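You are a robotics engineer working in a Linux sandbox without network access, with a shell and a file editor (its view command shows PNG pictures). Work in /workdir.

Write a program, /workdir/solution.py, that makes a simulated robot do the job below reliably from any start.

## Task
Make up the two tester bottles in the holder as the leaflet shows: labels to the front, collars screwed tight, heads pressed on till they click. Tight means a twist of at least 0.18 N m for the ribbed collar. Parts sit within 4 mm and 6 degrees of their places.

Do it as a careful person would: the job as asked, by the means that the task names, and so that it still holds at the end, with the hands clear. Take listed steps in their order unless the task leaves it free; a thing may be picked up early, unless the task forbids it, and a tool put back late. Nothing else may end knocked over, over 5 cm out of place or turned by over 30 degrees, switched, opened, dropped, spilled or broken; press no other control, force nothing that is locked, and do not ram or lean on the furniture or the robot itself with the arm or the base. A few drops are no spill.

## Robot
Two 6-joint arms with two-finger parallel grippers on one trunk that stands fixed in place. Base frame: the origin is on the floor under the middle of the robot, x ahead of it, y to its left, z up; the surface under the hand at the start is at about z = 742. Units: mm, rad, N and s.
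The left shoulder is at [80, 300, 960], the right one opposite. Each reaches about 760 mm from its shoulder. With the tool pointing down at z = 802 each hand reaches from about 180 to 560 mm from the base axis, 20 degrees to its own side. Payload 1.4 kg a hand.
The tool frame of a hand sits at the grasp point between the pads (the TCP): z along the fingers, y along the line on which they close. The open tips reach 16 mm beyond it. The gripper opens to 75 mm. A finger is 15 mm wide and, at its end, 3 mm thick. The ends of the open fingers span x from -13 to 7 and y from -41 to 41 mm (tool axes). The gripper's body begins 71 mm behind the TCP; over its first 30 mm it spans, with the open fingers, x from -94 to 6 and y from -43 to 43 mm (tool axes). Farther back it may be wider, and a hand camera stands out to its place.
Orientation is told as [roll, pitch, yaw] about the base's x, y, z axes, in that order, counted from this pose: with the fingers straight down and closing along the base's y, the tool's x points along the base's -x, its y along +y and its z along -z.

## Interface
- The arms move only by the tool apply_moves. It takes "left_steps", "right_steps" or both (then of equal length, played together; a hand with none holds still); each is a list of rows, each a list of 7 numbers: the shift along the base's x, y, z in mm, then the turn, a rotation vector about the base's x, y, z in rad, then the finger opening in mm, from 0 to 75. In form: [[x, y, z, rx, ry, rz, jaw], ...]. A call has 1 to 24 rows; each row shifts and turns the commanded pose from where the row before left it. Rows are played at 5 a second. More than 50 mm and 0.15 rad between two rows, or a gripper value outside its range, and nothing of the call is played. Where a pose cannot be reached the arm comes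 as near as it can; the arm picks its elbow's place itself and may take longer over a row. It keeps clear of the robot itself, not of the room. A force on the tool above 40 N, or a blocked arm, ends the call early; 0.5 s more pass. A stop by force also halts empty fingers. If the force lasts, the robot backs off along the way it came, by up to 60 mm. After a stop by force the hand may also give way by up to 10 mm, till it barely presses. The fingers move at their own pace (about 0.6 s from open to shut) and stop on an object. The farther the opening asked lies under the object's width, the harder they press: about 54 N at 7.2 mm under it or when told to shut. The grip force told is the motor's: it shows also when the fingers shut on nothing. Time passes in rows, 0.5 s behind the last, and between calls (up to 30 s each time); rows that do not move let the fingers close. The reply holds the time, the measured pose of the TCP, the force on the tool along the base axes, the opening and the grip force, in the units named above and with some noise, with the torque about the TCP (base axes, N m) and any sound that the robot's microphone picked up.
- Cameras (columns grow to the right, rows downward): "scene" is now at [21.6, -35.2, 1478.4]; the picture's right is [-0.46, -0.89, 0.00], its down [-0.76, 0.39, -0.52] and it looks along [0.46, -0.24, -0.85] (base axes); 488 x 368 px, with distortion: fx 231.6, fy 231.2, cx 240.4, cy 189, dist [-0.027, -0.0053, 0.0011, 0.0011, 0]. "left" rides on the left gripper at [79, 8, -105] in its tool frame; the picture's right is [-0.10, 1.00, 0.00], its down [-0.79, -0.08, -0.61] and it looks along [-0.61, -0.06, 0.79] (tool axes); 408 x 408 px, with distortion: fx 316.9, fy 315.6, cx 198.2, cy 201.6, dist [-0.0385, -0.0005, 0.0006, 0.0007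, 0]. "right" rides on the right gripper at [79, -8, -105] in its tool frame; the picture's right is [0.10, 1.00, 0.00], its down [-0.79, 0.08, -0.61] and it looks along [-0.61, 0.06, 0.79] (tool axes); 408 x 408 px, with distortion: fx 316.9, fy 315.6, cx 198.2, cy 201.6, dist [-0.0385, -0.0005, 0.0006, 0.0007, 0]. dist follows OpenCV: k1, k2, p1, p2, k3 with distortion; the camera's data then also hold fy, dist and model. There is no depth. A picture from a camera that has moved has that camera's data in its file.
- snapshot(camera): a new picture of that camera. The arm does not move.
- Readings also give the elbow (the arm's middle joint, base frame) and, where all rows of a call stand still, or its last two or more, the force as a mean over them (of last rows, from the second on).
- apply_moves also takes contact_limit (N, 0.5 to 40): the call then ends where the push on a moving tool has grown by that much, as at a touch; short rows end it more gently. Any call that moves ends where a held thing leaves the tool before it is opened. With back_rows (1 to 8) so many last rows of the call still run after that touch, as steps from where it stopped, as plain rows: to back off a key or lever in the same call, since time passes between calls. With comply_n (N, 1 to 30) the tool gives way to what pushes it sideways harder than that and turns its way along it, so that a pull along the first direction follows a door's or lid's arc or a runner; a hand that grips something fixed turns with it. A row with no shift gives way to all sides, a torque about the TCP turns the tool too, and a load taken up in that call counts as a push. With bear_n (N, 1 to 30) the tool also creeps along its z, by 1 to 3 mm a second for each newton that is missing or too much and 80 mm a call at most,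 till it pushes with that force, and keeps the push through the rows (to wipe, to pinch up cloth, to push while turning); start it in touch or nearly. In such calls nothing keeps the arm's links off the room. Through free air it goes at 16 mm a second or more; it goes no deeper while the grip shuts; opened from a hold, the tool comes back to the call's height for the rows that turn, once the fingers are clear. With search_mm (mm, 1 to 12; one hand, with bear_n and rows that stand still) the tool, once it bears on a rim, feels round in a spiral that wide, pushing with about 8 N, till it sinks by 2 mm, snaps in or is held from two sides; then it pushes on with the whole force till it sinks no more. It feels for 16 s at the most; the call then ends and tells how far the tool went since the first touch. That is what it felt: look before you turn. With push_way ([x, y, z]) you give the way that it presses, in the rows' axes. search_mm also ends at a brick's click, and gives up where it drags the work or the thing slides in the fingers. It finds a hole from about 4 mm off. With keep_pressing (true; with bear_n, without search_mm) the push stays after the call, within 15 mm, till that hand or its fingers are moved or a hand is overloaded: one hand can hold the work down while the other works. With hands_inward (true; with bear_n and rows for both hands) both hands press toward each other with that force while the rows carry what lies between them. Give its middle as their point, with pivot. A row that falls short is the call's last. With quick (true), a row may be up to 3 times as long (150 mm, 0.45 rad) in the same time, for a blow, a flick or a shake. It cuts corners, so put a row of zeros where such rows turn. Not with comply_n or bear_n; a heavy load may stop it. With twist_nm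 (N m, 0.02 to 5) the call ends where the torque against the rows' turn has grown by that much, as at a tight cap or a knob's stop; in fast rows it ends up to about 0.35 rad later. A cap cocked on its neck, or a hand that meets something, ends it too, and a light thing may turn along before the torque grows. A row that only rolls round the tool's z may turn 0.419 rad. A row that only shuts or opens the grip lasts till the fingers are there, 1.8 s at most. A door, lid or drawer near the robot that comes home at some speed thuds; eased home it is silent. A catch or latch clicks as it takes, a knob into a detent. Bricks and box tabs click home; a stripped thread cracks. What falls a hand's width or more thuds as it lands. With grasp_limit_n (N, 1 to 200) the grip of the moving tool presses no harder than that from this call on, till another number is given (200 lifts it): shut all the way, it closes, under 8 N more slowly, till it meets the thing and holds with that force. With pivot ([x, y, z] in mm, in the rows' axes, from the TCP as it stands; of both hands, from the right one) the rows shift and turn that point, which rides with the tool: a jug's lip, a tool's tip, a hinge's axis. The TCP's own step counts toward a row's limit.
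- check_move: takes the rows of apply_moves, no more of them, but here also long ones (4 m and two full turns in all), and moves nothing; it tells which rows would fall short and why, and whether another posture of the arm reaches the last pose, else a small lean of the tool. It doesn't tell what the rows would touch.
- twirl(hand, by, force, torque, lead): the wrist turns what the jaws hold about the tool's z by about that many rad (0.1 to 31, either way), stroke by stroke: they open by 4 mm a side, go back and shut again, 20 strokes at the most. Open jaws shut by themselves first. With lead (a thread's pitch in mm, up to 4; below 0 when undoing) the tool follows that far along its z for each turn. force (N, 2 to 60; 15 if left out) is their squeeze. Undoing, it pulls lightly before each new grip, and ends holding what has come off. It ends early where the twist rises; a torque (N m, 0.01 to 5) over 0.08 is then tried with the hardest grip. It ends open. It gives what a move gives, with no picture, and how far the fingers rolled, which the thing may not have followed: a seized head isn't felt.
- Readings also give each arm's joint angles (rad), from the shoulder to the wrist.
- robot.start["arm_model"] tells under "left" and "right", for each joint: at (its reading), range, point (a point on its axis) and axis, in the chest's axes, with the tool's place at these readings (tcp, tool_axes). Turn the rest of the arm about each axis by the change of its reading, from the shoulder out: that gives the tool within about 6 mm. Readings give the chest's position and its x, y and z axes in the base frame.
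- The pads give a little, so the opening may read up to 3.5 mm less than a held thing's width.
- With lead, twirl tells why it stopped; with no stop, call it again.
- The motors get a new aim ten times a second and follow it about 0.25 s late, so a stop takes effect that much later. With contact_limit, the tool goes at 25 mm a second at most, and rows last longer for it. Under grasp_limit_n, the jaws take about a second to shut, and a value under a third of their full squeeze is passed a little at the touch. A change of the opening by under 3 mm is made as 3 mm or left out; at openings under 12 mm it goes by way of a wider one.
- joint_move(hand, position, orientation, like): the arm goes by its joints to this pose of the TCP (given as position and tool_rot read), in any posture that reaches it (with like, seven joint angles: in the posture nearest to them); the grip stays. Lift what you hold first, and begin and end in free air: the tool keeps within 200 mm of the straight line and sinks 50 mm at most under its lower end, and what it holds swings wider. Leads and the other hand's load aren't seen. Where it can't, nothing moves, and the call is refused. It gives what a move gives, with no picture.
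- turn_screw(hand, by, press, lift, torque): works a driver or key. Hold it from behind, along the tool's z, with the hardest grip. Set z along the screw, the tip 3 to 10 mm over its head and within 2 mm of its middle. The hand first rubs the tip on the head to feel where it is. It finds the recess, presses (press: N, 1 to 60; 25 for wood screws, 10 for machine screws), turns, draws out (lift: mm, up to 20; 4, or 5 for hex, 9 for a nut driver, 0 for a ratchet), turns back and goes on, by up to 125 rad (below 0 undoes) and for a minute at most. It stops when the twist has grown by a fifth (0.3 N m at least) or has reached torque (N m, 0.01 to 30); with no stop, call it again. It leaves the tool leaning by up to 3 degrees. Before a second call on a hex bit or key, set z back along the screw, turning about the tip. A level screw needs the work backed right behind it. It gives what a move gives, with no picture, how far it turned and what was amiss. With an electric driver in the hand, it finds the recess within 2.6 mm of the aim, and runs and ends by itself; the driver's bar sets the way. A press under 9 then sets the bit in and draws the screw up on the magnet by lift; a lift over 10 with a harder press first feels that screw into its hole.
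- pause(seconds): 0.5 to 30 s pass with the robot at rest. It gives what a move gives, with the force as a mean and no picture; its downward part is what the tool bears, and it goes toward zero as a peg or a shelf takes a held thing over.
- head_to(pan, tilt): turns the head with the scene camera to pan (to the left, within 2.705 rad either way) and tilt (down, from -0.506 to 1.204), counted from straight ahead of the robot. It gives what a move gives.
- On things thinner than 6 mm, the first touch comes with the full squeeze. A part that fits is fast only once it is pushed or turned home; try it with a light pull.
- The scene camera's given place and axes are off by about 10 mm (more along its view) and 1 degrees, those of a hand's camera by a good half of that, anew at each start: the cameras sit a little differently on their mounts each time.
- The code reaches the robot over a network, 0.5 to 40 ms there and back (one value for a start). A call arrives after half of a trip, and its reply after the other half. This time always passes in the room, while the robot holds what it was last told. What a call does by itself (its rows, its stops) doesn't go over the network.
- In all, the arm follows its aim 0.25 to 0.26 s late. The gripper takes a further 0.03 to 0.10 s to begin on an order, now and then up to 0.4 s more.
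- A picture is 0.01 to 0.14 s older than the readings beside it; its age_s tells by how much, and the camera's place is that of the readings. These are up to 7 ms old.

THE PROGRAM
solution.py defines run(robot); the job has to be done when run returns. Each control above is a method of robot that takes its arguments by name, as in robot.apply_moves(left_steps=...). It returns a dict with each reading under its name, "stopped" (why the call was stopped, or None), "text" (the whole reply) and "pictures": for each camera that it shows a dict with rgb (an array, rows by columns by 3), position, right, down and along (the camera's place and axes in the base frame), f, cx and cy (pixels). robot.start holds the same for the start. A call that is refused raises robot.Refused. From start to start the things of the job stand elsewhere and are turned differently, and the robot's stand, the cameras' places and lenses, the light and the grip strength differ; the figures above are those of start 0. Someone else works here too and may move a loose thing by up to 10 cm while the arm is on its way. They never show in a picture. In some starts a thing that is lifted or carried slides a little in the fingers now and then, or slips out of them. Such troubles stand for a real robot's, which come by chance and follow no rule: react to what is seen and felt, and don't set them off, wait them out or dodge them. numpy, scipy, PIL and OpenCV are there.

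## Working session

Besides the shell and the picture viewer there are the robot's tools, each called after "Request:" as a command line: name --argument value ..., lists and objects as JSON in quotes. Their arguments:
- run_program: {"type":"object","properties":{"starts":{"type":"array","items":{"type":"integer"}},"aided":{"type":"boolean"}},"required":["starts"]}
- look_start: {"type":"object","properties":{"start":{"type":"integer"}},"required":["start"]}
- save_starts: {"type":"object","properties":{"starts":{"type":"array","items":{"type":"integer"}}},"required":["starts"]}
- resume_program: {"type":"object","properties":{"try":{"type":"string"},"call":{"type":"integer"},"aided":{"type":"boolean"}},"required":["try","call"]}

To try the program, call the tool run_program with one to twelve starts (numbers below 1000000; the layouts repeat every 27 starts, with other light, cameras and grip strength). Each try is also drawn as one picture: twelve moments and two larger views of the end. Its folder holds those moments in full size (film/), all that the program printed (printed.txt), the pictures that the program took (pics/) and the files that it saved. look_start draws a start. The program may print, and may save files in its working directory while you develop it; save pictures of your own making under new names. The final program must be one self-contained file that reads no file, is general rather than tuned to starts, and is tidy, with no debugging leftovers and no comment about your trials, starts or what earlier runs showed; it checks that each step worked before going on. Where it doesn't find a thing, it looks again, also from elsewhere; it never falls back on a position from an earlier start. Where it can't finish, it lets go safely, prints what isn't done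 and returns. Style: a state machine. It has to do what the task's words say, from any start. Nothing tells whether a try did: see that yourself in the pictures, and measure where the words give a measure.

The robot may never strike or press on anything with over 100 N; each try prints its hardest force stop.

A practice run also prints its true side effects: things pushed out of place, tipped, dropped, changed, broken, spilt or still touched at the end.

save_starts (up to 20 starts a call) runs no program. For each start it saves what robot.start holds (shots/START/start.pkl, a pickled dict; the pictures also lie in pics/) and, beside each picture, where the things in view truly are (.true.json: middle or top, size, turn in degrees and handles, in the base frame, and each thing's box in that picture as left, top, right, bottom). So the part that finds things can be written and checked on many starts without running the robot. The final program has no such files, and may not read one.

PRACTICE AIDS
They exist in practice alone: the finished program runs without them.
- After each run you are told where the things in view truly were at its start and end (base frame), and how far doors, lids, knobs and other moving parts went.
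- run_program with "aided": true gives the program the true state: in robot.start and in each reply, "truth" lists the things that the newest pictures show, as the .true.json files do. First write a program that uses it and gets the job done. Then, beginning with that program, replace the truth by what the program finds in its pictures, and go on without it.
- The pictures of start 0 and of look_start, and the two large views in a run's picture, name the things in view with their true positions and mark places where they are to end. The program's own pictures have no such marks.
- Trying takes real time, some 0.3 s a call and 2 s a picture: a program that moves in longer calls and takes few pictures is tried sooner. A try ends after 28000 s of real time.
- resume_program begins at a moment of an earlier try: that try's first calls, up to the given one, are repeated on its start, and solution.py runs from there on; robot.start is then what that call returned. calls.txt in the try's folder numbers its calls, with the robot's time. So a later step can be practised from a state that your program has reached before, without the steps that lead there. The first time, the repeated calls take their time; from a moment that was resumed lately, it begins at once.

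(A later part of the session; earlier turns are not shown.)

```bash
cd /workdir && ls && wc -l src/* && cat mk.sh && cat dev/z_dev.py && cat dev/core.py
```

```text
dev
ed.py
ed1.py
lg.sh
mk.sh
pics
runs
shots
solution.py
src
src_v1
src_v2
start0
tab.py
   182 src/a_geometry.py
   258 src/b_shapes.py
   142 src/c_vision.py
   379 src/d_world.py
   124 src/e_finder.py
   291 src/f_planner.py
   137 src/g_hands.py
   101 src/h_eyes.py
   428 src/j_job.py
  2042 total
#!/bin/bash
# mk.sh [extra python lines | file]
cd /workdir; { for f in src/[a-y]_*.py; do cat $f; echo; done; cat dev/z_dev.py; for a in "$@"; do if [ -f "$a" ]; then cat "$a"; else echo "$a"; fi; done; } > solution.py; python3 -c "import solution"

# ---- development harness
import pickle, os, time, io, traceback, sys
np.set_printoptions(suppress=True, linewidth=220, precision=1)
_G = globals()
_L = dict(calls=0, pics=0, job=None, f=None, truth={}, clock=0)
def log(*a):
    print(*a, file=_L['f'], flush=True)
def _short(t):
    w = _L['job'].world
    n = ''.join(x[:2] for x in t.name.split())
    for g in (w.pumps, w.collars, w.heads):
        if t in g: n += str(g.index(t))
    return n
def _statics():
    d = {k: v for k, v in _G.items() if isinstance(v, (Shape, Hold, type)) and not k.startswith('_')}
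    d.update({f'State.{s.name}': s for s in State})
    return d
def _dump(job, path):
    ids = {id(v): k for k, v in _statics().items()}; ids[id(job.robot)] = 'robot'
    class P(pickle.Pickler):
        def persistent_id(self, o):
            return 'none' if isinstance(o, Picture) else ids.get(id(o))
    with open(path, 'wb') as f: P(f).dump(job)
def _load(path, robot):
    d = _statics(); d['robot'] = robot; d['none'] = None
    class U(pickle.Unpickler):
        def persistent_load(self, k): return d[k]
    return U(open(path, 'rb')).load()
class _Robot:
    def __init__(s, r): s._r = r; s.start = r.start; s.Refused = r.Refused
    def __getattr__(s, n):
        def call(**kw):
            _L['calls'] += 1
            r = getattr(s._r, n)(**kw)
            if n == 'snapshot':
                _L['pics'] += 1; _L['truth'] = r.get('truth') or []
                job = _L['job']; d = dict(r['pictures'][kw['camera']]); d['rgb'] = cv2.imencode('.png', np.asarray(d['rgb']))[1]
                pickle.dump((kw['camera'], d, _L['truth']), open(f"st/p{_L['pics']:03d}.pkl", 'wb')); _dump(job, f"st/p{_L['pics']:03d}.job")
            elif n == 'apply_moves':
                h = 'left' if 'left_steps' in kw else 'right'; R = np.array(kw[h + '_steps'])
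                o = {k: v for k, v in kw.items() if not k.endswith('steps')}
                extra = {k: v for k, v in r.items() if not k.startswith(('left_', 'right_', 'left joints', 'right joints', 'chest', 'head', 'text', 'pictures', 'clock', 'truth', 'stop'))}
                log(f"   c{_L['calls']} t{r['clock']:.0f} {h[0]} n{len(R)} d{R[:, :3].sum(0)} r{R[:, 3:6].sum(0) / DEG} j{R[-1, 6]:.0f} {o or ''} -> {np.array(r[h + '_position'])} F{np.array(r[h + '_contact_force'])} M{r[h + '_moment']} g{r[h + '_finger_gap']}/{r[h + '_finger_force']} {(r['stopped'] or '')[:70]} {extra or ''}{_yaw(r)}")
            elif n != 'head_to':
                log(f"   c{_L['calls']} {n} {kw}", {k: v for k, v in r.items() if not k.startswith(('chest', 'head', 'text', 'pictures', 'truth')) and not any(x in k for x in ('elbow', 'joint', 'rot'))})
            return r
        return call
_NM = {'holder': 'bottle holder', 'green ring': 'green neck ring', 'pink ring': 'pink neck ring', 'collar': 'ribbed collar', 'head': 'pump head'}
def _true(t):
    c = carry(t.pose, t.shape.middle)
    T = [x for x in _L['truth'] if x['name'] == _NM.get(t.name, t.name)]
    return min(T, key=lambda x: np.linalg.norm(c - x['centre'])) if T else None
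def _yaw(r):
    job = _L['job']
    if job.state is not State.TIGHTEN or not r.get('truth'): return ''
    _L['truth'] = r['truth']; a, b = _true(job.step.part), _true(job.step.base)
    return f" Y{(b['yaw'] - a['yaw']) % 360:.0f}" if a and b else ''
def _rel(job):
    st = job.step
    if not st or not st.part.known: return ''
    p = st.part; o = ''
    r = to_twist(inverse(st.goal) @ p.pose)
    if np.linalg.norm(r[3:5]) < 30: o += f" seat{r[3:]} ax{z_axis(inverse(st.goal) @ p.pose)[:2] / DEG}" + ('' if p.shape.round else f" yaw{r[2] / DEG:.1f}") + f" btilt{tilt(st.base.pose) / DEG:.1f}"
    if p.hand: o += f" inhand{carry(p.local, st.hold.height * Z)} a{z_axis(p.local)[:2] / DEG}"
    for t in (p, st.base):
        x = _true(t)
        if x: o += f" T{carry(t.pose, t.shape.middle) - x['centre']}" + (f"/{x.get('tilt')}" if x.get('tilt') else '')
    return o
def _wrap(cls, name, after):
    f = getattr(cls, name)
    def g(self, *a, **k):
        r = f(self, *a, **k); after(self, r, *a, **k); return r
    setattr(cls, name, g)
def _after_obs(w, m, pic, subjects, seek=True, **k):
    if seek and _L['f']: log(f"  p{_L['pics']} {pic.camera[0]} " + ' '.join(f"{_short(k)}{v.due}:{v.share * 100:.0f}" for k, v in m.items() if v.due) + _rel(_L['job']))
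_wrap(World, 'observe', _after_obs)
_wrap(Finder, 'find', lambda s, r, t, *a, **k: _L['f'] and log(f"  find {_short(t)} {r} {origin(t.pose)} h{heading(t.pose) / DEG:.0f} t{tilt(t.pose) / DEG:.0f}", (lambda x: x and (x['centre'], x.get('yaw'), x.get('tilt')))(_true(t)) or ''))
_adv = Job.advance
class _Stop(BaseException): pass
def _advance(job):
    i = next((i for i, s in enumerate(job.steps) if s is job.step), -1)
    log(f"== {job.state.name} step{i} {job.step.part.name if job.step else ''} call{_L['calls']} cpu{time.process_time():.0f}")
    _dump(job, f"st/c{_L['calls']}_{job.state.name}.job")
    if STOP and STOP(job, i): raise _Stop
    _adv(job)
Job.advance = _advance
Trouble.__init__ = lambda s, *a: (Exception.__init__(s, *a), _L['f'] and 'torque grew' not in a[0] and log('!! Trouble', a[0][:110]), None)[2]
def run(robot):
    os.makedirs('st', exist_ok=True); _L['f'] = open('log.txt', 'w'); robot = _Robot(robot)
    if RESUME:
        job = _load(RESUME, robot); _L['calls'] = int(os.path.basename(RESUME)[1:].split('_')[0])
    else: job = Job(robot)
    _L['job'] = job
    try:
        if EXPERIMENT: EXPERIMENT(job)
        else: job.run()
    except _Stop: pass
    except Exception: log(traceback.format_exc()); print(traceback.format_exc()[-400:])
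    log(f"end calls{_L['calls']} pics{_L['pics']} cpu{time.process_time():.0f}")
STOP = RESUME = EXPERIMENT = None
_wrap(Hand, 'play', lambda h, r, *a, **k: _L['f'] and h.lag() > 2 and log('      lag', origin(h.aim) - origin(h.arm.read_pose), (joints_for(h.arm.side, h.aim) - h.arm.joints) * 1000))
import glob,os
os.environ.setdefault('OMP_NUM_THREADS','1');os.environ.setdefault('OPENBLAS_NUM_THREADS','1')
for _f in sorted(glob.glob('/workdir/src/[a-y]_*.py'))+['/workdir/dev/z_dev.py']: exec(compile(open(_f).read(),_f,'exec'))
np.set_printoptions(suppress=True,linewidth=200,precision=2)
L=_L;load=_load;short=_short;rel=_rel;true=_true
def rundir(r): return sorted(glob.glob(f'/workdir/runs/{r}*' if '_' not in r else f'/workdir/runs/{r.split("_")[0]}_start{r.split("_")[1]}'))[0]
def replay(r,n):
    d=rundir(r);job=_load(f'{d}/st/p{int(n):03d}.job',None);_L['job']=job
    cam,data,_L['truth']=pickle.load(open(f'{d}/st/p{int(n):03d}.pkl','rb'));data['rgb']=cv2.imdecode(data['rgb'],1)
    pic=Picture(cam,data);pic.rgb=data['rgb'];arm=job.world.arms.get(cam)
    for t,c in zip(job.world.bottles,COLOURS): t.shape=bottle_shape(c)
    for t,c in zip(job.world.rings,COLOURS): t.shape=ring_shape(c)
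    if arm: arm.move_to(pic.read_pose@inverse(arm.read_mount))
    job.eyes.picture=pic
    return job,pic
def draw(w,pic,k=1.5,label=''):
    im=cv2.resize(pic.rgb,None,fx=k,fy=k,interpolation=cv2.INTER_CUBIC)
    ts=[t for t in w.things[1:] if t.known]
    if ts:
        o=w.outline(pic,ts)[0]
        for p in ((o.pixel+.5)*k-.5).round().astype(int): im[p[1],p[0]]=(255,255,0) if im[p[1],p[0]].mean()<150 else (255,0,0)
    if pic.camera!='scene': im=np.ascontiguousarray(im[::-1,::-1])
    cv2.putText(im,label,(3,14),0,.5,(0,255,255),1);return im
def sheet(ims,cols):
    H=max(i.shape[0] for i in ims);W=max(i.shape[1] for i in ims)
    ims=[np.pad(i,((0,H-i.shape[0]),(0,W-i.shape[1]),(0,0))) for i in ims];cols=min(cols,len(ims));ims+=[ims[0]*0]*(-len(ims)%cols)
    cv2.imwrite('/tmp/m.png',np.vstack([np.hstack(ims[i:i+cols]) for i in range(0,len(ims),cols)])[...,::-1])
```

```bash
cd /workdir && rm -f ed1.py && cat src/a_geometry.py src/b_shapes.py
```

```text
"""Makes up the two tester bottles: bottles, neck rings, pumps, collars, heads.

The arms' readings are some millimetres and degrees off, so one Kalman filter (World) holds the
errors of both arms and all cameras together with the pose of every thing. Each picture updates
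it by matching the edges of the things' known shapes. Planner finds grips and free paths in that
world, and Job is the state machine that works through the leaflet and checks every step.
Units: mm, rad, N. Poses are 4 x 4 matrices, twists are (turn, shift).
"""
import collections
import contextlib
import functools
import itertools
from dataclasses import dataclass
from enum import Enum, auto

import cv2
import numpy as np
from scipy.sparse.csgraph import dijkstra
from scipy.spatial import ConvexHull
from scipy.spatial.transform import Rotation

# ------------------------------------------------------------------------------------ geometry

DEG = np.pi / 180
X, Y, Z = np.eye(3)


def unit(v):
    return v / (np.linalg.norm(v, axis=-1, keepdims=True) + 1e-12)


def wrap(angle):
    return (angle + np.pi) % (2 * np.pi) - np.pi


def angle_between(a, b):
    return np.arccos(np.clip(np.sum(unit(a) * unit(b), -1), -1, 1))


def pose(axes=np.eye(3), at=(0, 0, 0)):
    result = np.zeros(np.broadcast_shapes(np.shape(axes)[:-2], np.shape(at)[:-1]) + (4, 4))
    result[..., :3, :3], result[..., :3, 3], result[..., 3, 3] = axes, at, 1
    return result


def shift(by):
    return pose(at=by)


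def turn(axis, angle):
    """Pose, or poses for many angles, turned about a unit axis through the origin."""
    k, angle = np.cross(np.eye(3), axis), np.asarray(angle, float)[..., None, None]
    return pose(np.eye(3) + np.sin(angle) * k + (1 - np.cos(angle)) * (k @ k))


def turn_about(point, axis, angle):
    return shift(point) @ turn(axis, angle) @ shift(-point)


def origin(T):
    return T[..., :3, 3]


def z_axis(T):
    return T[..., :3, 2]


def heading(T):
    return np.arctan2(T[..., 1, 0], T[..., 0, 0])


def tilt(T):
    return angle_between(z_axis(T), Z)


def inverse(T):
    axes = np.swapaxes(T[..., :3, :3], -1, -2)
    return pose(axes, -(axes @ T[..., :3, 3:])[..., 0])


def carry(T, points):
    """The points of frame T, or of many frames, in the outer frame."""
    points = np.asarray(points, float)
    at = origin(T) if points.ndim == 1 else origin(T)[..., None, :]
    return points @ np.swapaxes(T[..., :3, :3], -1, -2) + at


def from_twist(twist):
    return pose(Rotation.from_rotvec(twist[..., :3]).as_matrix(), twist[..., 3:])


def to_twist(T):
    return np.concatenate([Rotation.from_matrix(T[..., :3, :3]).as_rotvec(), origin(T)], -1)


def step_between(start, end):
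    """Turn and shift from one pose to another, both along the outer axes."""
    return np.concatenate([to_twist(end @ inverse(start))[..., :3], origin(end) - origin(start)], -1)


def stepped(start, step):
    return pose((from_twist(step) @ start)[..., :3, :3], origin(start) + step[..., 3:])


def aligned(T, direction, about=None):
    """T, turned the shortest way about a point so that its z runs along the direction."""
    axis = unit(np.cross(z_axis(T), direction) + 1e-9 * T[:3, 0])
    return turn_about(origin(T) if about is None else about, axis, angle_between(z_axis(T), direction)) @ T


def adjoint(T):
    """Maps a small twist in frame T to the twist about the outer origin."""
    axes = T[:3, :3]
    return np.block([[axes, np.zeros((3, 3))], [np.cross(origin(T), axes.T).T, axes]])


def spread(degrees, mm):
    """Standard deviations of a twist."""
    return np.concatenate([np.ones(3) * degrees * DEG, np.ones(3) * mm])


# ---------------------------------------------------------------------------------- kinematics

POINTING_DOWN = pose(np.diag([-1.0, 1.0, -1.0]))
SHOULDER_AXIS, SHOULDER_OFFSET = np.array([60.0, 300.0, 960.0]), 20.0
UPPER_ARM, FOREARM, FOREARM_CRANK, WRIST_LINK = 264.0, 252.2, 0.2402, 74.0
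WRIST_IN_TOOL = np.array([-44.4, 0.0, -166.2])
JOINT_LOW = np.array([-2.583, -1.536, 0.5, -1.536, 0.035, -2.059])
JOINT_HIGH = np.array([3.019, 2.059, 3.054, 1.536, 3.107, 2.059])
LINK_KG = np.array([1.4, 1.0, 0.45, 0.4, 0.7])


def leaning(azimuth, lean):
    """Tool orientation whose fingers lean from straight down toward an azimuth."""
    return turn(Z, azimuth) @ turn(Y, -np.asarray(lean)) @ POINTING_DOWN


def link_frames(side, joints):
    """Frames of shoulder axis, upper arm, forearm, wrist link, wrist and tool; side is +1 for left."""
    q = np.moveaxis(joints, -1, 0)
    column = shift(SHOULDER_AXIS * [1, side, 1]) @ turn(Z, -side * q[0])
    upper = column @ shift(SHOULDER_OFFSET * X) @ turn(Y, q[1])
    fore = upper @ shift(UPPER_ARM * Z) @ turn(Y, q[2] - FOREARM_CRANK)
    link = fore @ shift(FOREARM * Z) @ turn(Y, q[3] + FOREARM_CRANK)
    wrist = link @ shift(WRIST_LINK * Z) @ turn(X, -side * (q[4] - np.pi / 2))
    return column, upper, fore, link, wrist, wrist @ turn(Z, -side * q[5]) @ shift(-WRIST_IN_TOOL)


def joints_for(side, tool):
    """Joint angles for tool poses; out of reach, the elbow comes out beyond its limit."""
    wrist = carry(tool, WRIST_IN_TOOL) - SHOULDER_AXIS * [1, side, 1]
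    azimuth = np.arctan2(wrist[..., 1], wrist[..., 0])
    in_plane = turn(Z, -azimuth) @ tool
    pitch = np.arctan2(in_plane[..., 0, 2], in_plane[..., 2, 2]) % (2 * np.pi)
    swing = np.arcsin(np.clip(in_plane[..., 1, 2], -1, 1))
    out = np.hypot(wrist[..., 0], wrist[..., 1]) - SHOULDER_OFFSET - WRIST_LINK * np.sin(pitch)
    up = wrist[..., 2] - WRIST_LINK * np.cos(pitch)
    cosine = np.clip((out ** 2 + up ** 2 - UPPER_ARM ** 2 - FOREARM ** 2) / (2 * UPPER_ARM * FOREARM), -1, 1)
    bend = np.arccos(cosine)
    shoulder = np.arctan2(out, up) - np.arctan2(FOREARM * np.sin(bend), UPPER_ARM + FOREARM * cosine)
    elbow = bend + FOREARM_CRANK
    roll = heading(turn(X, swing) @ turn(Y, -pitch) @ in_plane)
    return np.stack([-side * azimuth, shoulder, elbow, pitch - shoulder - elbow,
                     np.pi / 2 + side * swing, -side * roll], -1)


def joint_room(joints):
    return np.minimum(joints - JOINT_LOW, JOINT_HIGH - joints).min(-1)


def gravity_torques(side, joints):
    """Rough torque of the arm's own weight on each joint, in N m."""
    _, upper, fore, link, wrist, _ = link_frames(side, joints)
    masses = np.stack([carry(upper, UPPER_ARM / 2 * Z), carry(fore, FOREARM / 2 * Z), origin(link),
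                       origin(wrist), carry(wrist, 85 * Z)], -2)
    torques = np.zeros(np.shape(joints))
    for joint, frame, axis in ((1, upper, Y), (2, fore, Y), (3, link, Y), (4, wrist, -side * X)):
        lever = LINK_KG[joint - 1:] @ (masses[..., joint - 1:, :] - origin(frame)[..., None, :])
        torques[..., joint] = np.sum(np.cross(lever, -9.81e-3 * Z) * (frame[..., :3, :3] @ axis), -1)
    return torques


# -------------------------------------------------------------------------------------- shapes

# Tone of each paint against the wooden top, and its spread: log brightness, green, warmth.
PAINTS = {
    "other": ((0.5, -0.04, -0.17), (0.55, 0.08, 0.12)),
    "wood": ((0.0, 0.0, 0.0), (0.13, 0.02, 0.03)),
    "board": ((-0.25, -0.06, -0.25), (0.18, 0.02, 0.04)),
    "plate": ((0.15, -0.05, -0.22), (0.2, 0.02, 0.05)),
    "pocket": ((-0.27, -0.05, -0.23), (0.25, 0.02, 0.05)),
    "yellow": ((-0.03, 0.25, 0.22), (0.2, 0.09, 0.11)),
    "green": ((-0.25, 0.47, -0.32), (0.27, 0.13, 0.08)),
    "pink": ((0.03, -0.46, 0.01), (0.27, 0.12, 0.06)),
    "white": ((0.5, -0.05, -0.18), (0.28, 0.025, 0.04)),
    "label": ((0.55, -0.04, -0.16), (0.28, 0.06, 0.05)),
    "band": ((-0.2, -0.04, -0.2), (0.3, 0.12, 0.07)),
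    "black": ((-0.7, -0.05, -0.18), (0.3, 0.025, 0.05)),
}
PAINT = {name: index for index, name in enumerate(PAINTS)}
PAINT_TONE, PAINT_SPREAD = np.moveaxis(np.array(list(PAINTS.values())), 1, 0)
SKYLIGHT = 0.55
CORNERS = np.array(list(itertools.product((-1, 1), repeat=3)), float)


def ray_span(planes, eye, rays):
    """Where rays enter and leave a convex body, and through which planes."""
    rate = rays @ planes[:, :3].T + 1e-12
    reach = -(planes[:, :3] @ eye + planes[:, 3]) / rate
    enter, leave = np.where(rate < 0, reach, -np.inf), np.where(rate > 0, reach, np.inf)
    return enter.max(1), leave.min(1), enter.argmax(1), leave.argmin(1)


@dataclass
class Solid:
    """A convex body, perhaps with a convex bore. An edge row is point, tangent, rounding, length."""
    paint: str
    corners: np.ndarray
    planes: np.ndarray
    edges: np.ndarray
    bore: np.ndarray = None

    def placed(self, T):
        def moved(planes):
            return None if planes is None else planes @ inverse(T)
        edges = np.hstack([carry(T, self.edges[:, :3]), self.edges[:, 3:6] @ T[:3, :3].T, self.edges[:, 6:]])
        return Solid(self.paint, carry(T, self.corners), moved(self.planes), edges, moved(self.bore))

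    def distance(self, points):
        outside = (points @ self.planes[:, :3].T + self.planes[:, 3]).max(-1)
        if self.bore is None:
            return outside
        return np.maximum(outside, -(points @ self.bore[:, :3].T + self.bore[:, 3]).max(-1))

    def hit(self, eye, rays, shrink):
        """Distance along each ray to the body, made thinner by shrink, and the normal there."""
        thinner = np.array([0, 0, 0, shrink])
        enter, leave, face, _ = ray_span(self.planes + thinner, eye, rays)
        normal = self.planes[face, :3]
        if self.bore is not None:
            bore_enter, bore_leave, _, wall = ray_span(self.bore - thinner, eye, rays)
            inside = (bore_enter <= enter) & (enter < bore_leave)
            enter = np.where(inside, bore_leave, enter)
            normal = np.where(inside[:, None], -self.bore[wall, :3], normal)
        return np.where((0 < enter) & (enter < leave), enter, np.inf), normal


def bounding_planes(corners, normals, rounding=0.0):
    return np.column_stack([normals, -(corners @ normals.T).max(0) - rounding])


def compass(count):
    angles = np.arange(count) * 2 * np.pi / count
    return np.column_stack([np.cos(angles), np.sin(angles), np.zeros(count)])


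def straight_edge(start, end, radii=(0.0, 0.0)):
    """Edge rows along a sharp edge, or along both outlines of a rod."""
    start, end = np.asarray(start, float), np.asarray(end, float)
    length = np.linalg.norm(end - start)
    count = int(np.clip(length / 1.2, 1, 50))
    part = (np.arange(count) + 0.5) / count
    rows = np.column_stack([start + np.outer(part, end - start), np.tile(unit(end - start), (count, 1)),
                            np.interp(part, (0, 1), radii), np.full(count, length / count)])
    return np.vstack([rows, rows * [1, 1, 1, 1, 1, 1, -1, 1]]) if any(radii) else rows


def round_edge(radius, height):
    count = int(5 * radius)
    out = compass(count)
    return np.column_stack([radius * out + height * Z, np.cross(Z, out), np.zeros(count),
                            np.full(count, 2 * np.pi * radius / count)])


def box_edges(corners):
    return [straight_edge(a, b) for a, b in itertools.combinations(corners, 2)
            if np.count_nonzero(a - b) == 1 and np.linalg.norm(a - b) > 1]


def block(paint, centre, size, wall=None):
    """A box; with a wall, it is open at top and bottom."""
    corners = centre + CORNERS * np.array(size) / 2
    edges, bore = box_edges(corners), None
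    if wall:
        inner = corners - CORNERS * [wall, wall, 0]
        edges, bore = edges + box_edges(inner), bounding_planes(inner, compass(4))
    return Solid(paint, corners, bounding_planes(corners, np.vstack([np.eye(3), -np.eye(3)])), np.vstack(edges), bore)


def sticker(paint, centre, size):
    """A flat patch; one of its sizes is zero."""
    solid = block(paint, centre, np.maximum(size, 0.3))
    solid.edges = np.vstack(box_edges(np.unique(centre + CORNERS * size / 2, axis=0)))
    return solid


def barrel(paint, bottom, top, radius, top_radius=None, bore=None, rims=(True, True)):
    """A cylinder, cone or tube about the z axis."""
    top_radius = top_radius or radius
    out = compass(24)
    corners = np.vstack([radius * out + bottom * Z, top_radius * out + top * Z])
    normals = np.vstack([unit(out + Z * (radius - top_radius) / (top - bottom)), Z, -Z])
    edges = [straight_edge(bottom * Z, top * Z, (radius, top_radius))]
    edges += itertools.compress([round_edge(radius, bottom), round_edge(top_radius, top)], rims)
    if bore:
        edges += [round_edge(bore, bottom), round_edge(bore, top)]
    return Solid(paint, corners, bounding_planes(corners, normals), np.vstack(edges),
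                 bounding_planes(bore * out, out) if bore else None)


def pipe(paint, start, end, radius, rims):
    start, end = np.array(start, float), np.array(end, float)
    return barrel(paint, 0, np.linalg.norm(end - start), radius, rims=rims).placed(aligned(shift(start), end - start))


def hull(paint, corners, outline=()):
    edges = [straight_edge(a, b) for a, b in zip(outline, outline[1:])]
    planes = np.unique(ConvexHull(corners).equations.round(5), axis=0)
    return Solid(paint, np.array(corners, float), planes, np.vstack(edges + [np.zeros((0, 8))]))


def beads(start, end, radius, end_radius=None):
    """A row of balls (centre, radius), which stand in for a moving body when room is checked."""
    ends = np.array([[*start, radius], [*end, end_radius or radius]], float)
    return np.linspace(*ends, int(np.linalg.norm(ends[1, :3] - ends[0, :3]) / max(ends[:, 3].mean(), 5)) + 2)


class Shape:
    """Some solids, the first of which has the paint that the thing is best told by. It can rest with any
    of the directions in ups pointing up, most likely with the first."""

    def __init__(self, solids, balls=(), ups=(Z,)):
        self.solids, self.paint = solids, PAINT[solids[0].paint]
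        self.balls = np.vstack([np.zeros((0, 4)), *balls])
        self.edges = np.vstack([solid.edges for solid in solids])
        self.corners = np.vstack([solid.corners for solid in solids])
        self.box = bounding_planes(self.corners, np.vstack([np.eye(3), -np.eye(3)]))
        self.middle = (self.corners.min(0) + self.corners.max(0)) / 2
        self.round = np.isclose(*np.ptp(self.corners, axis=0)[:2])
        turns = np.array([inverse(aligned(np.eye(4), np.array(up))) for up in ups])
        self.attitudes = shift(-carry(turns, self.corners).min(1) * Z - carry(turns, self.middle) * (X + Y)) @ turns

    def distance(self, points, matters=np.inf):
        """Lower bound of the points' distances, worked out in detail where it is under matters."""
        result = (np.abs(points - self.middle) + self.box[:3, 3] + self.middle).max(-1)
        near = result < matters
        if near.any():
            result[near] = np.min([solid.distance(points[near]) for solid in self.solids], 0)
        return result


# Every thing has its origin in the middle of its foot; its front faces along -x.
PLATE_TOP, POCKET_TOP, POCKET_X, POCKET_Y = 12.0, 52.0, 5.0, 50.0
BOARD_TOP, RACK_TOP, RACK_X, RACK_HOLE_Y = 8.0, 168.0, 48.3, 35.0
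SHOULDER_TOP, NECK_TOP = 130.0, 160.0
FLANGE, STEM_STEP, STEM_TOP = 148.0, 176.0, 186.0

HOLDER = Shape([sticker("yellow", (-39.5, 0, PLATE_TOP + 0.1), (21.6, 120.3, 0)),
                block("plate", (0, 0, 5.8), (99.7, 219, 11.6)),
                *(block("pocket", (POCKET_X, y, 32), (54, 72, 40), wall=5.65) for y in (POCKET_Y, -POCKET_Y))])
BOTTLE_BOARD = Shape([block("board", (0, 0, 4), (160, 190, BOARD_TOP))])
RACK_BOARD = Shape([block("board", (0, 0, 4), (160, 210, BOARD_TOP))])
RACK = Shape([block("board", (RACK_X, 0, RACK_TOP - 1.5), (36, 150, 3.5)),
              *(block("board", (RACK_X, y, 86.5), (35.2, 5.7, 157)) for y in (72.1, -72.1))])
PUMP_BOARD = Shape(RACK_BOARD.solids + RACK.solids)
PUMP = Shape([barrel("white", 0, 106, 2.55, rims=(True, False)), barrel("white", 106, 116, 2.55, 6.9, rims=()),
              barrel("white", 116, FLANGE, 6.9, rims=()), barrel("white", FLANGE, 150, 11.6),
              barrel("white", 150, STEM_STEP, 5.9), barrel("white", STEM_STEP, 184.5, 4.3, rims=()),
              barrel("white", 184.5, STEM_TOP, 4.3, 3, rims=(False, True))],
             [beads(2 * Z, 110 * Z, 3), beads(118 * Z, 180 * Z, 7), [(0, 0, 149, 10)]], [(1, 0, 0.06), (1, 0, -0.2)])
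COLLAR = Shape([barrel("white", 0, 18, 16, bore=13, rims=(True, False)),
                barrel("white", 18, 20, 16, bore=6.3, rims=(False, True))],
               [beads(11 * out + 5 * Z, 11 * out + 15 * Z, 5) for out in compass(8)], [Z, X, -Z])
HEAD = Shape([barrel("black", 0, 11, 8.3, rims=(True, False)), barrel("black", 11, 21, 12, rims=(True, False)),
              barrel("black", 21, 22, 12, 11.2, rims=(False, True)),
              pipe("black", (-11.5, 0, 16.5), (-30.5, 0, 16.5), 3.5, ()),
              pipe("black", (-30, 0, 16.6), (-36.3, 0, 12.6), 3.4, (False, True))],
             [[(0, 0, 8, 8), (0, 0, 13, 12)], beads((-14, 0, 16.5), (-35, 0, 14), 4)],
             [Z, (0.24, 1, 0), (0.24, -1, 0), -Z, (0.34, 0, 1)])


def bottle_body(paint, wide=9.9, narrow=3.7):
    """A box with widely rounded sides and shoulder, and a narrowly rounded foot."""
    posts = np.array([(1, 1, 0), (-1, 1, 0), (-1, -1, 0), (1, -1, 0)]) * (19 - wide, 28 - wide, 0)
    top, foot = posts + (SHOULDER_TOP - wide) * Z, posts + narrow * Z
    normals = unit(np.vstack([compass(24), *(compass(16) + up * Z for up in (-1, 0.5, 1.5)), Z, -Z]))
    foot_rim = (foot[:, None] + (wide - narrow) * compass(48)).reshape(-1, 3)
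    planes = np.minimum(bounding_planes(top, normals, wide), bounding_planes(foot_rim, normals, narrow))
    edges = []
    for i, out in enumerate((wide - narrow) * compass(4)):
        edges += [straight_edge(foot[i], top[i], (wide, wide)), straight_edge(top[i - 1], top[i], (wide, wide)),
                  straight_edge(foot[i - 1] + out, foot[i] + out, (narrow, narrow))]
    return Solid(paint, (CORNERS + Z) * (19, 28, SHOULDER_TOP / 2), planes, np.vstack(edges))


def bottle_shape(paint):
    return Shape([bottle_body(paint), barrel(paint, SHOULDER_TOP - 0.1, NECK_TOP, 11.8, bore=8.5),
                  sticker("label", (-19.3, 0, 77.7), (0, 38, 54.8)), sticker("band", (-19.3, 0, 110.7), (0, 38, 11.1))],
                 [beads((x, y, 10), (x, y, 120), 10) for x in (-9, 9) for y in (-18, 0, 18)]
                 + [beads(135 * Z, 148 * Z, 12)], [Z, X, -X, Y, -Y])


def ring_shape(paint):
    return Shape([barrel(paint, 0.15, 11.85, 18.35, bore=13.4)], [[(*(14 * out + 6 * Z), 5) for out in compass(12)]], [Z, X])


# The robot's own parts: a finger (at zero opening) and the palm in the tool's frame, then the links.
FINGER_OUTLINE = np.array([(6.4, 24.16, -52.4), (6, 7.53, -11.81), (5.94, 2.65, 15.72), (4.69, 0.25, 16.34),
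                           (-7.51, -0.33, 13.21), (-52.4, 2.21, -37.57)])
FINGER_WAIST = [(6, 7.53, -11.81), (6, 1.1, -11.81), (-29.6, 0.92, -11.81), (-29.6, 4.5, -11.81)]
FINGER_ROOT = [(6.4, 24.16, -52.4), (6, 2.5, -52.4), (-66, 3, -52.4), (-66, 20, -52.4)]


def finger_shape(side):
    mirror = np.array([1, side, 1])
    tip = np.vstack([FINGER_OUTLINE[2:5], [(-7.5, 2.4, 13.2)], FINGER_WAIST]) * mirror
    balls = np.vstack([beads((4, 1.5, 14), (2.5, 4, -12), 2, 3.5), beads((-6, 1.5, 12), (-26, 3, -12), 2, 3),
                       beads((-1, 1.5, 14), (-12, 4, -12), 2, 3.5), beads((2, 5, -17), (-4, 13, -56), 4, 11),
                       beads((-15, 5, -17), (-30, 13, -56), 4, 11), beads((-30, 4, -17), (-58, 13, -56), 4, 11),
                       beads((-72, 13, -63), (-90, 13, -66), 11)])
    return Shape([hull("black", tip, FINGER_OUTLINE * mirror),
                  hull("black", np.vstack([FINGER_WAIST, FINGER_ROOT]) * mirror),
                  hull("black", ((-46, 13.5, -62) + CORNERS * (52.5, 11, 10)) * mirror)], [balls * [1, side, 1, 1]])


FINGERS = {side: finger_shape(side) for side in (1, -1)}
PALM = Shape([block("black", (-44, 0, -76), (101, 88, 30)), pipe("black", (-44, 0, -195), (-44, 0, -90), 30, ())],
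             [beads((x, -30, -77), (x, 30, -77), 16) for x in (-8, -32, -56, -80)]
             + [beads((-44, 0, -110), (-44, 0, -180), 33), [(-80, 0, -100, 18)]])
HAND_CAMERA = Shape([block("black", (88, 0, -124), (36, 46, 50)), pipe("black", (-16, 0, -124), (85, 0, -130), 12, ())],
                    [beads((86, 0, -114), (90, 0, -134), 22), beads((-10, 0, -124), (70, 0, -130), 13)])
LINKS = [Shape([pipe("other", start - radius * unit(end - start), end + radius * unit(end - start), radius, ())
                for start, end, radius in rods], [beads(*rod) for rod in rods])
         for rods in ([(0 * Z, UPPER_ARM * Z, 50)], [(0 * Z, FOREARM * Z, 45)],
                      [(0 * Z, WRIST_LINK * Z, 40), (-59 * X + 40 * Z, -59 * X + WRIST_LINK * Z, 39)])]
SHOULDER_POST = Shape([barrel("other", -260, 150, 60)])
TABLE = Shape([block("wood", (500, 0, -50), (1400, 2400, 100))])
BACKDROP = Shape([block("other", (445, 0, 300), (400, 2400, 600))])
```

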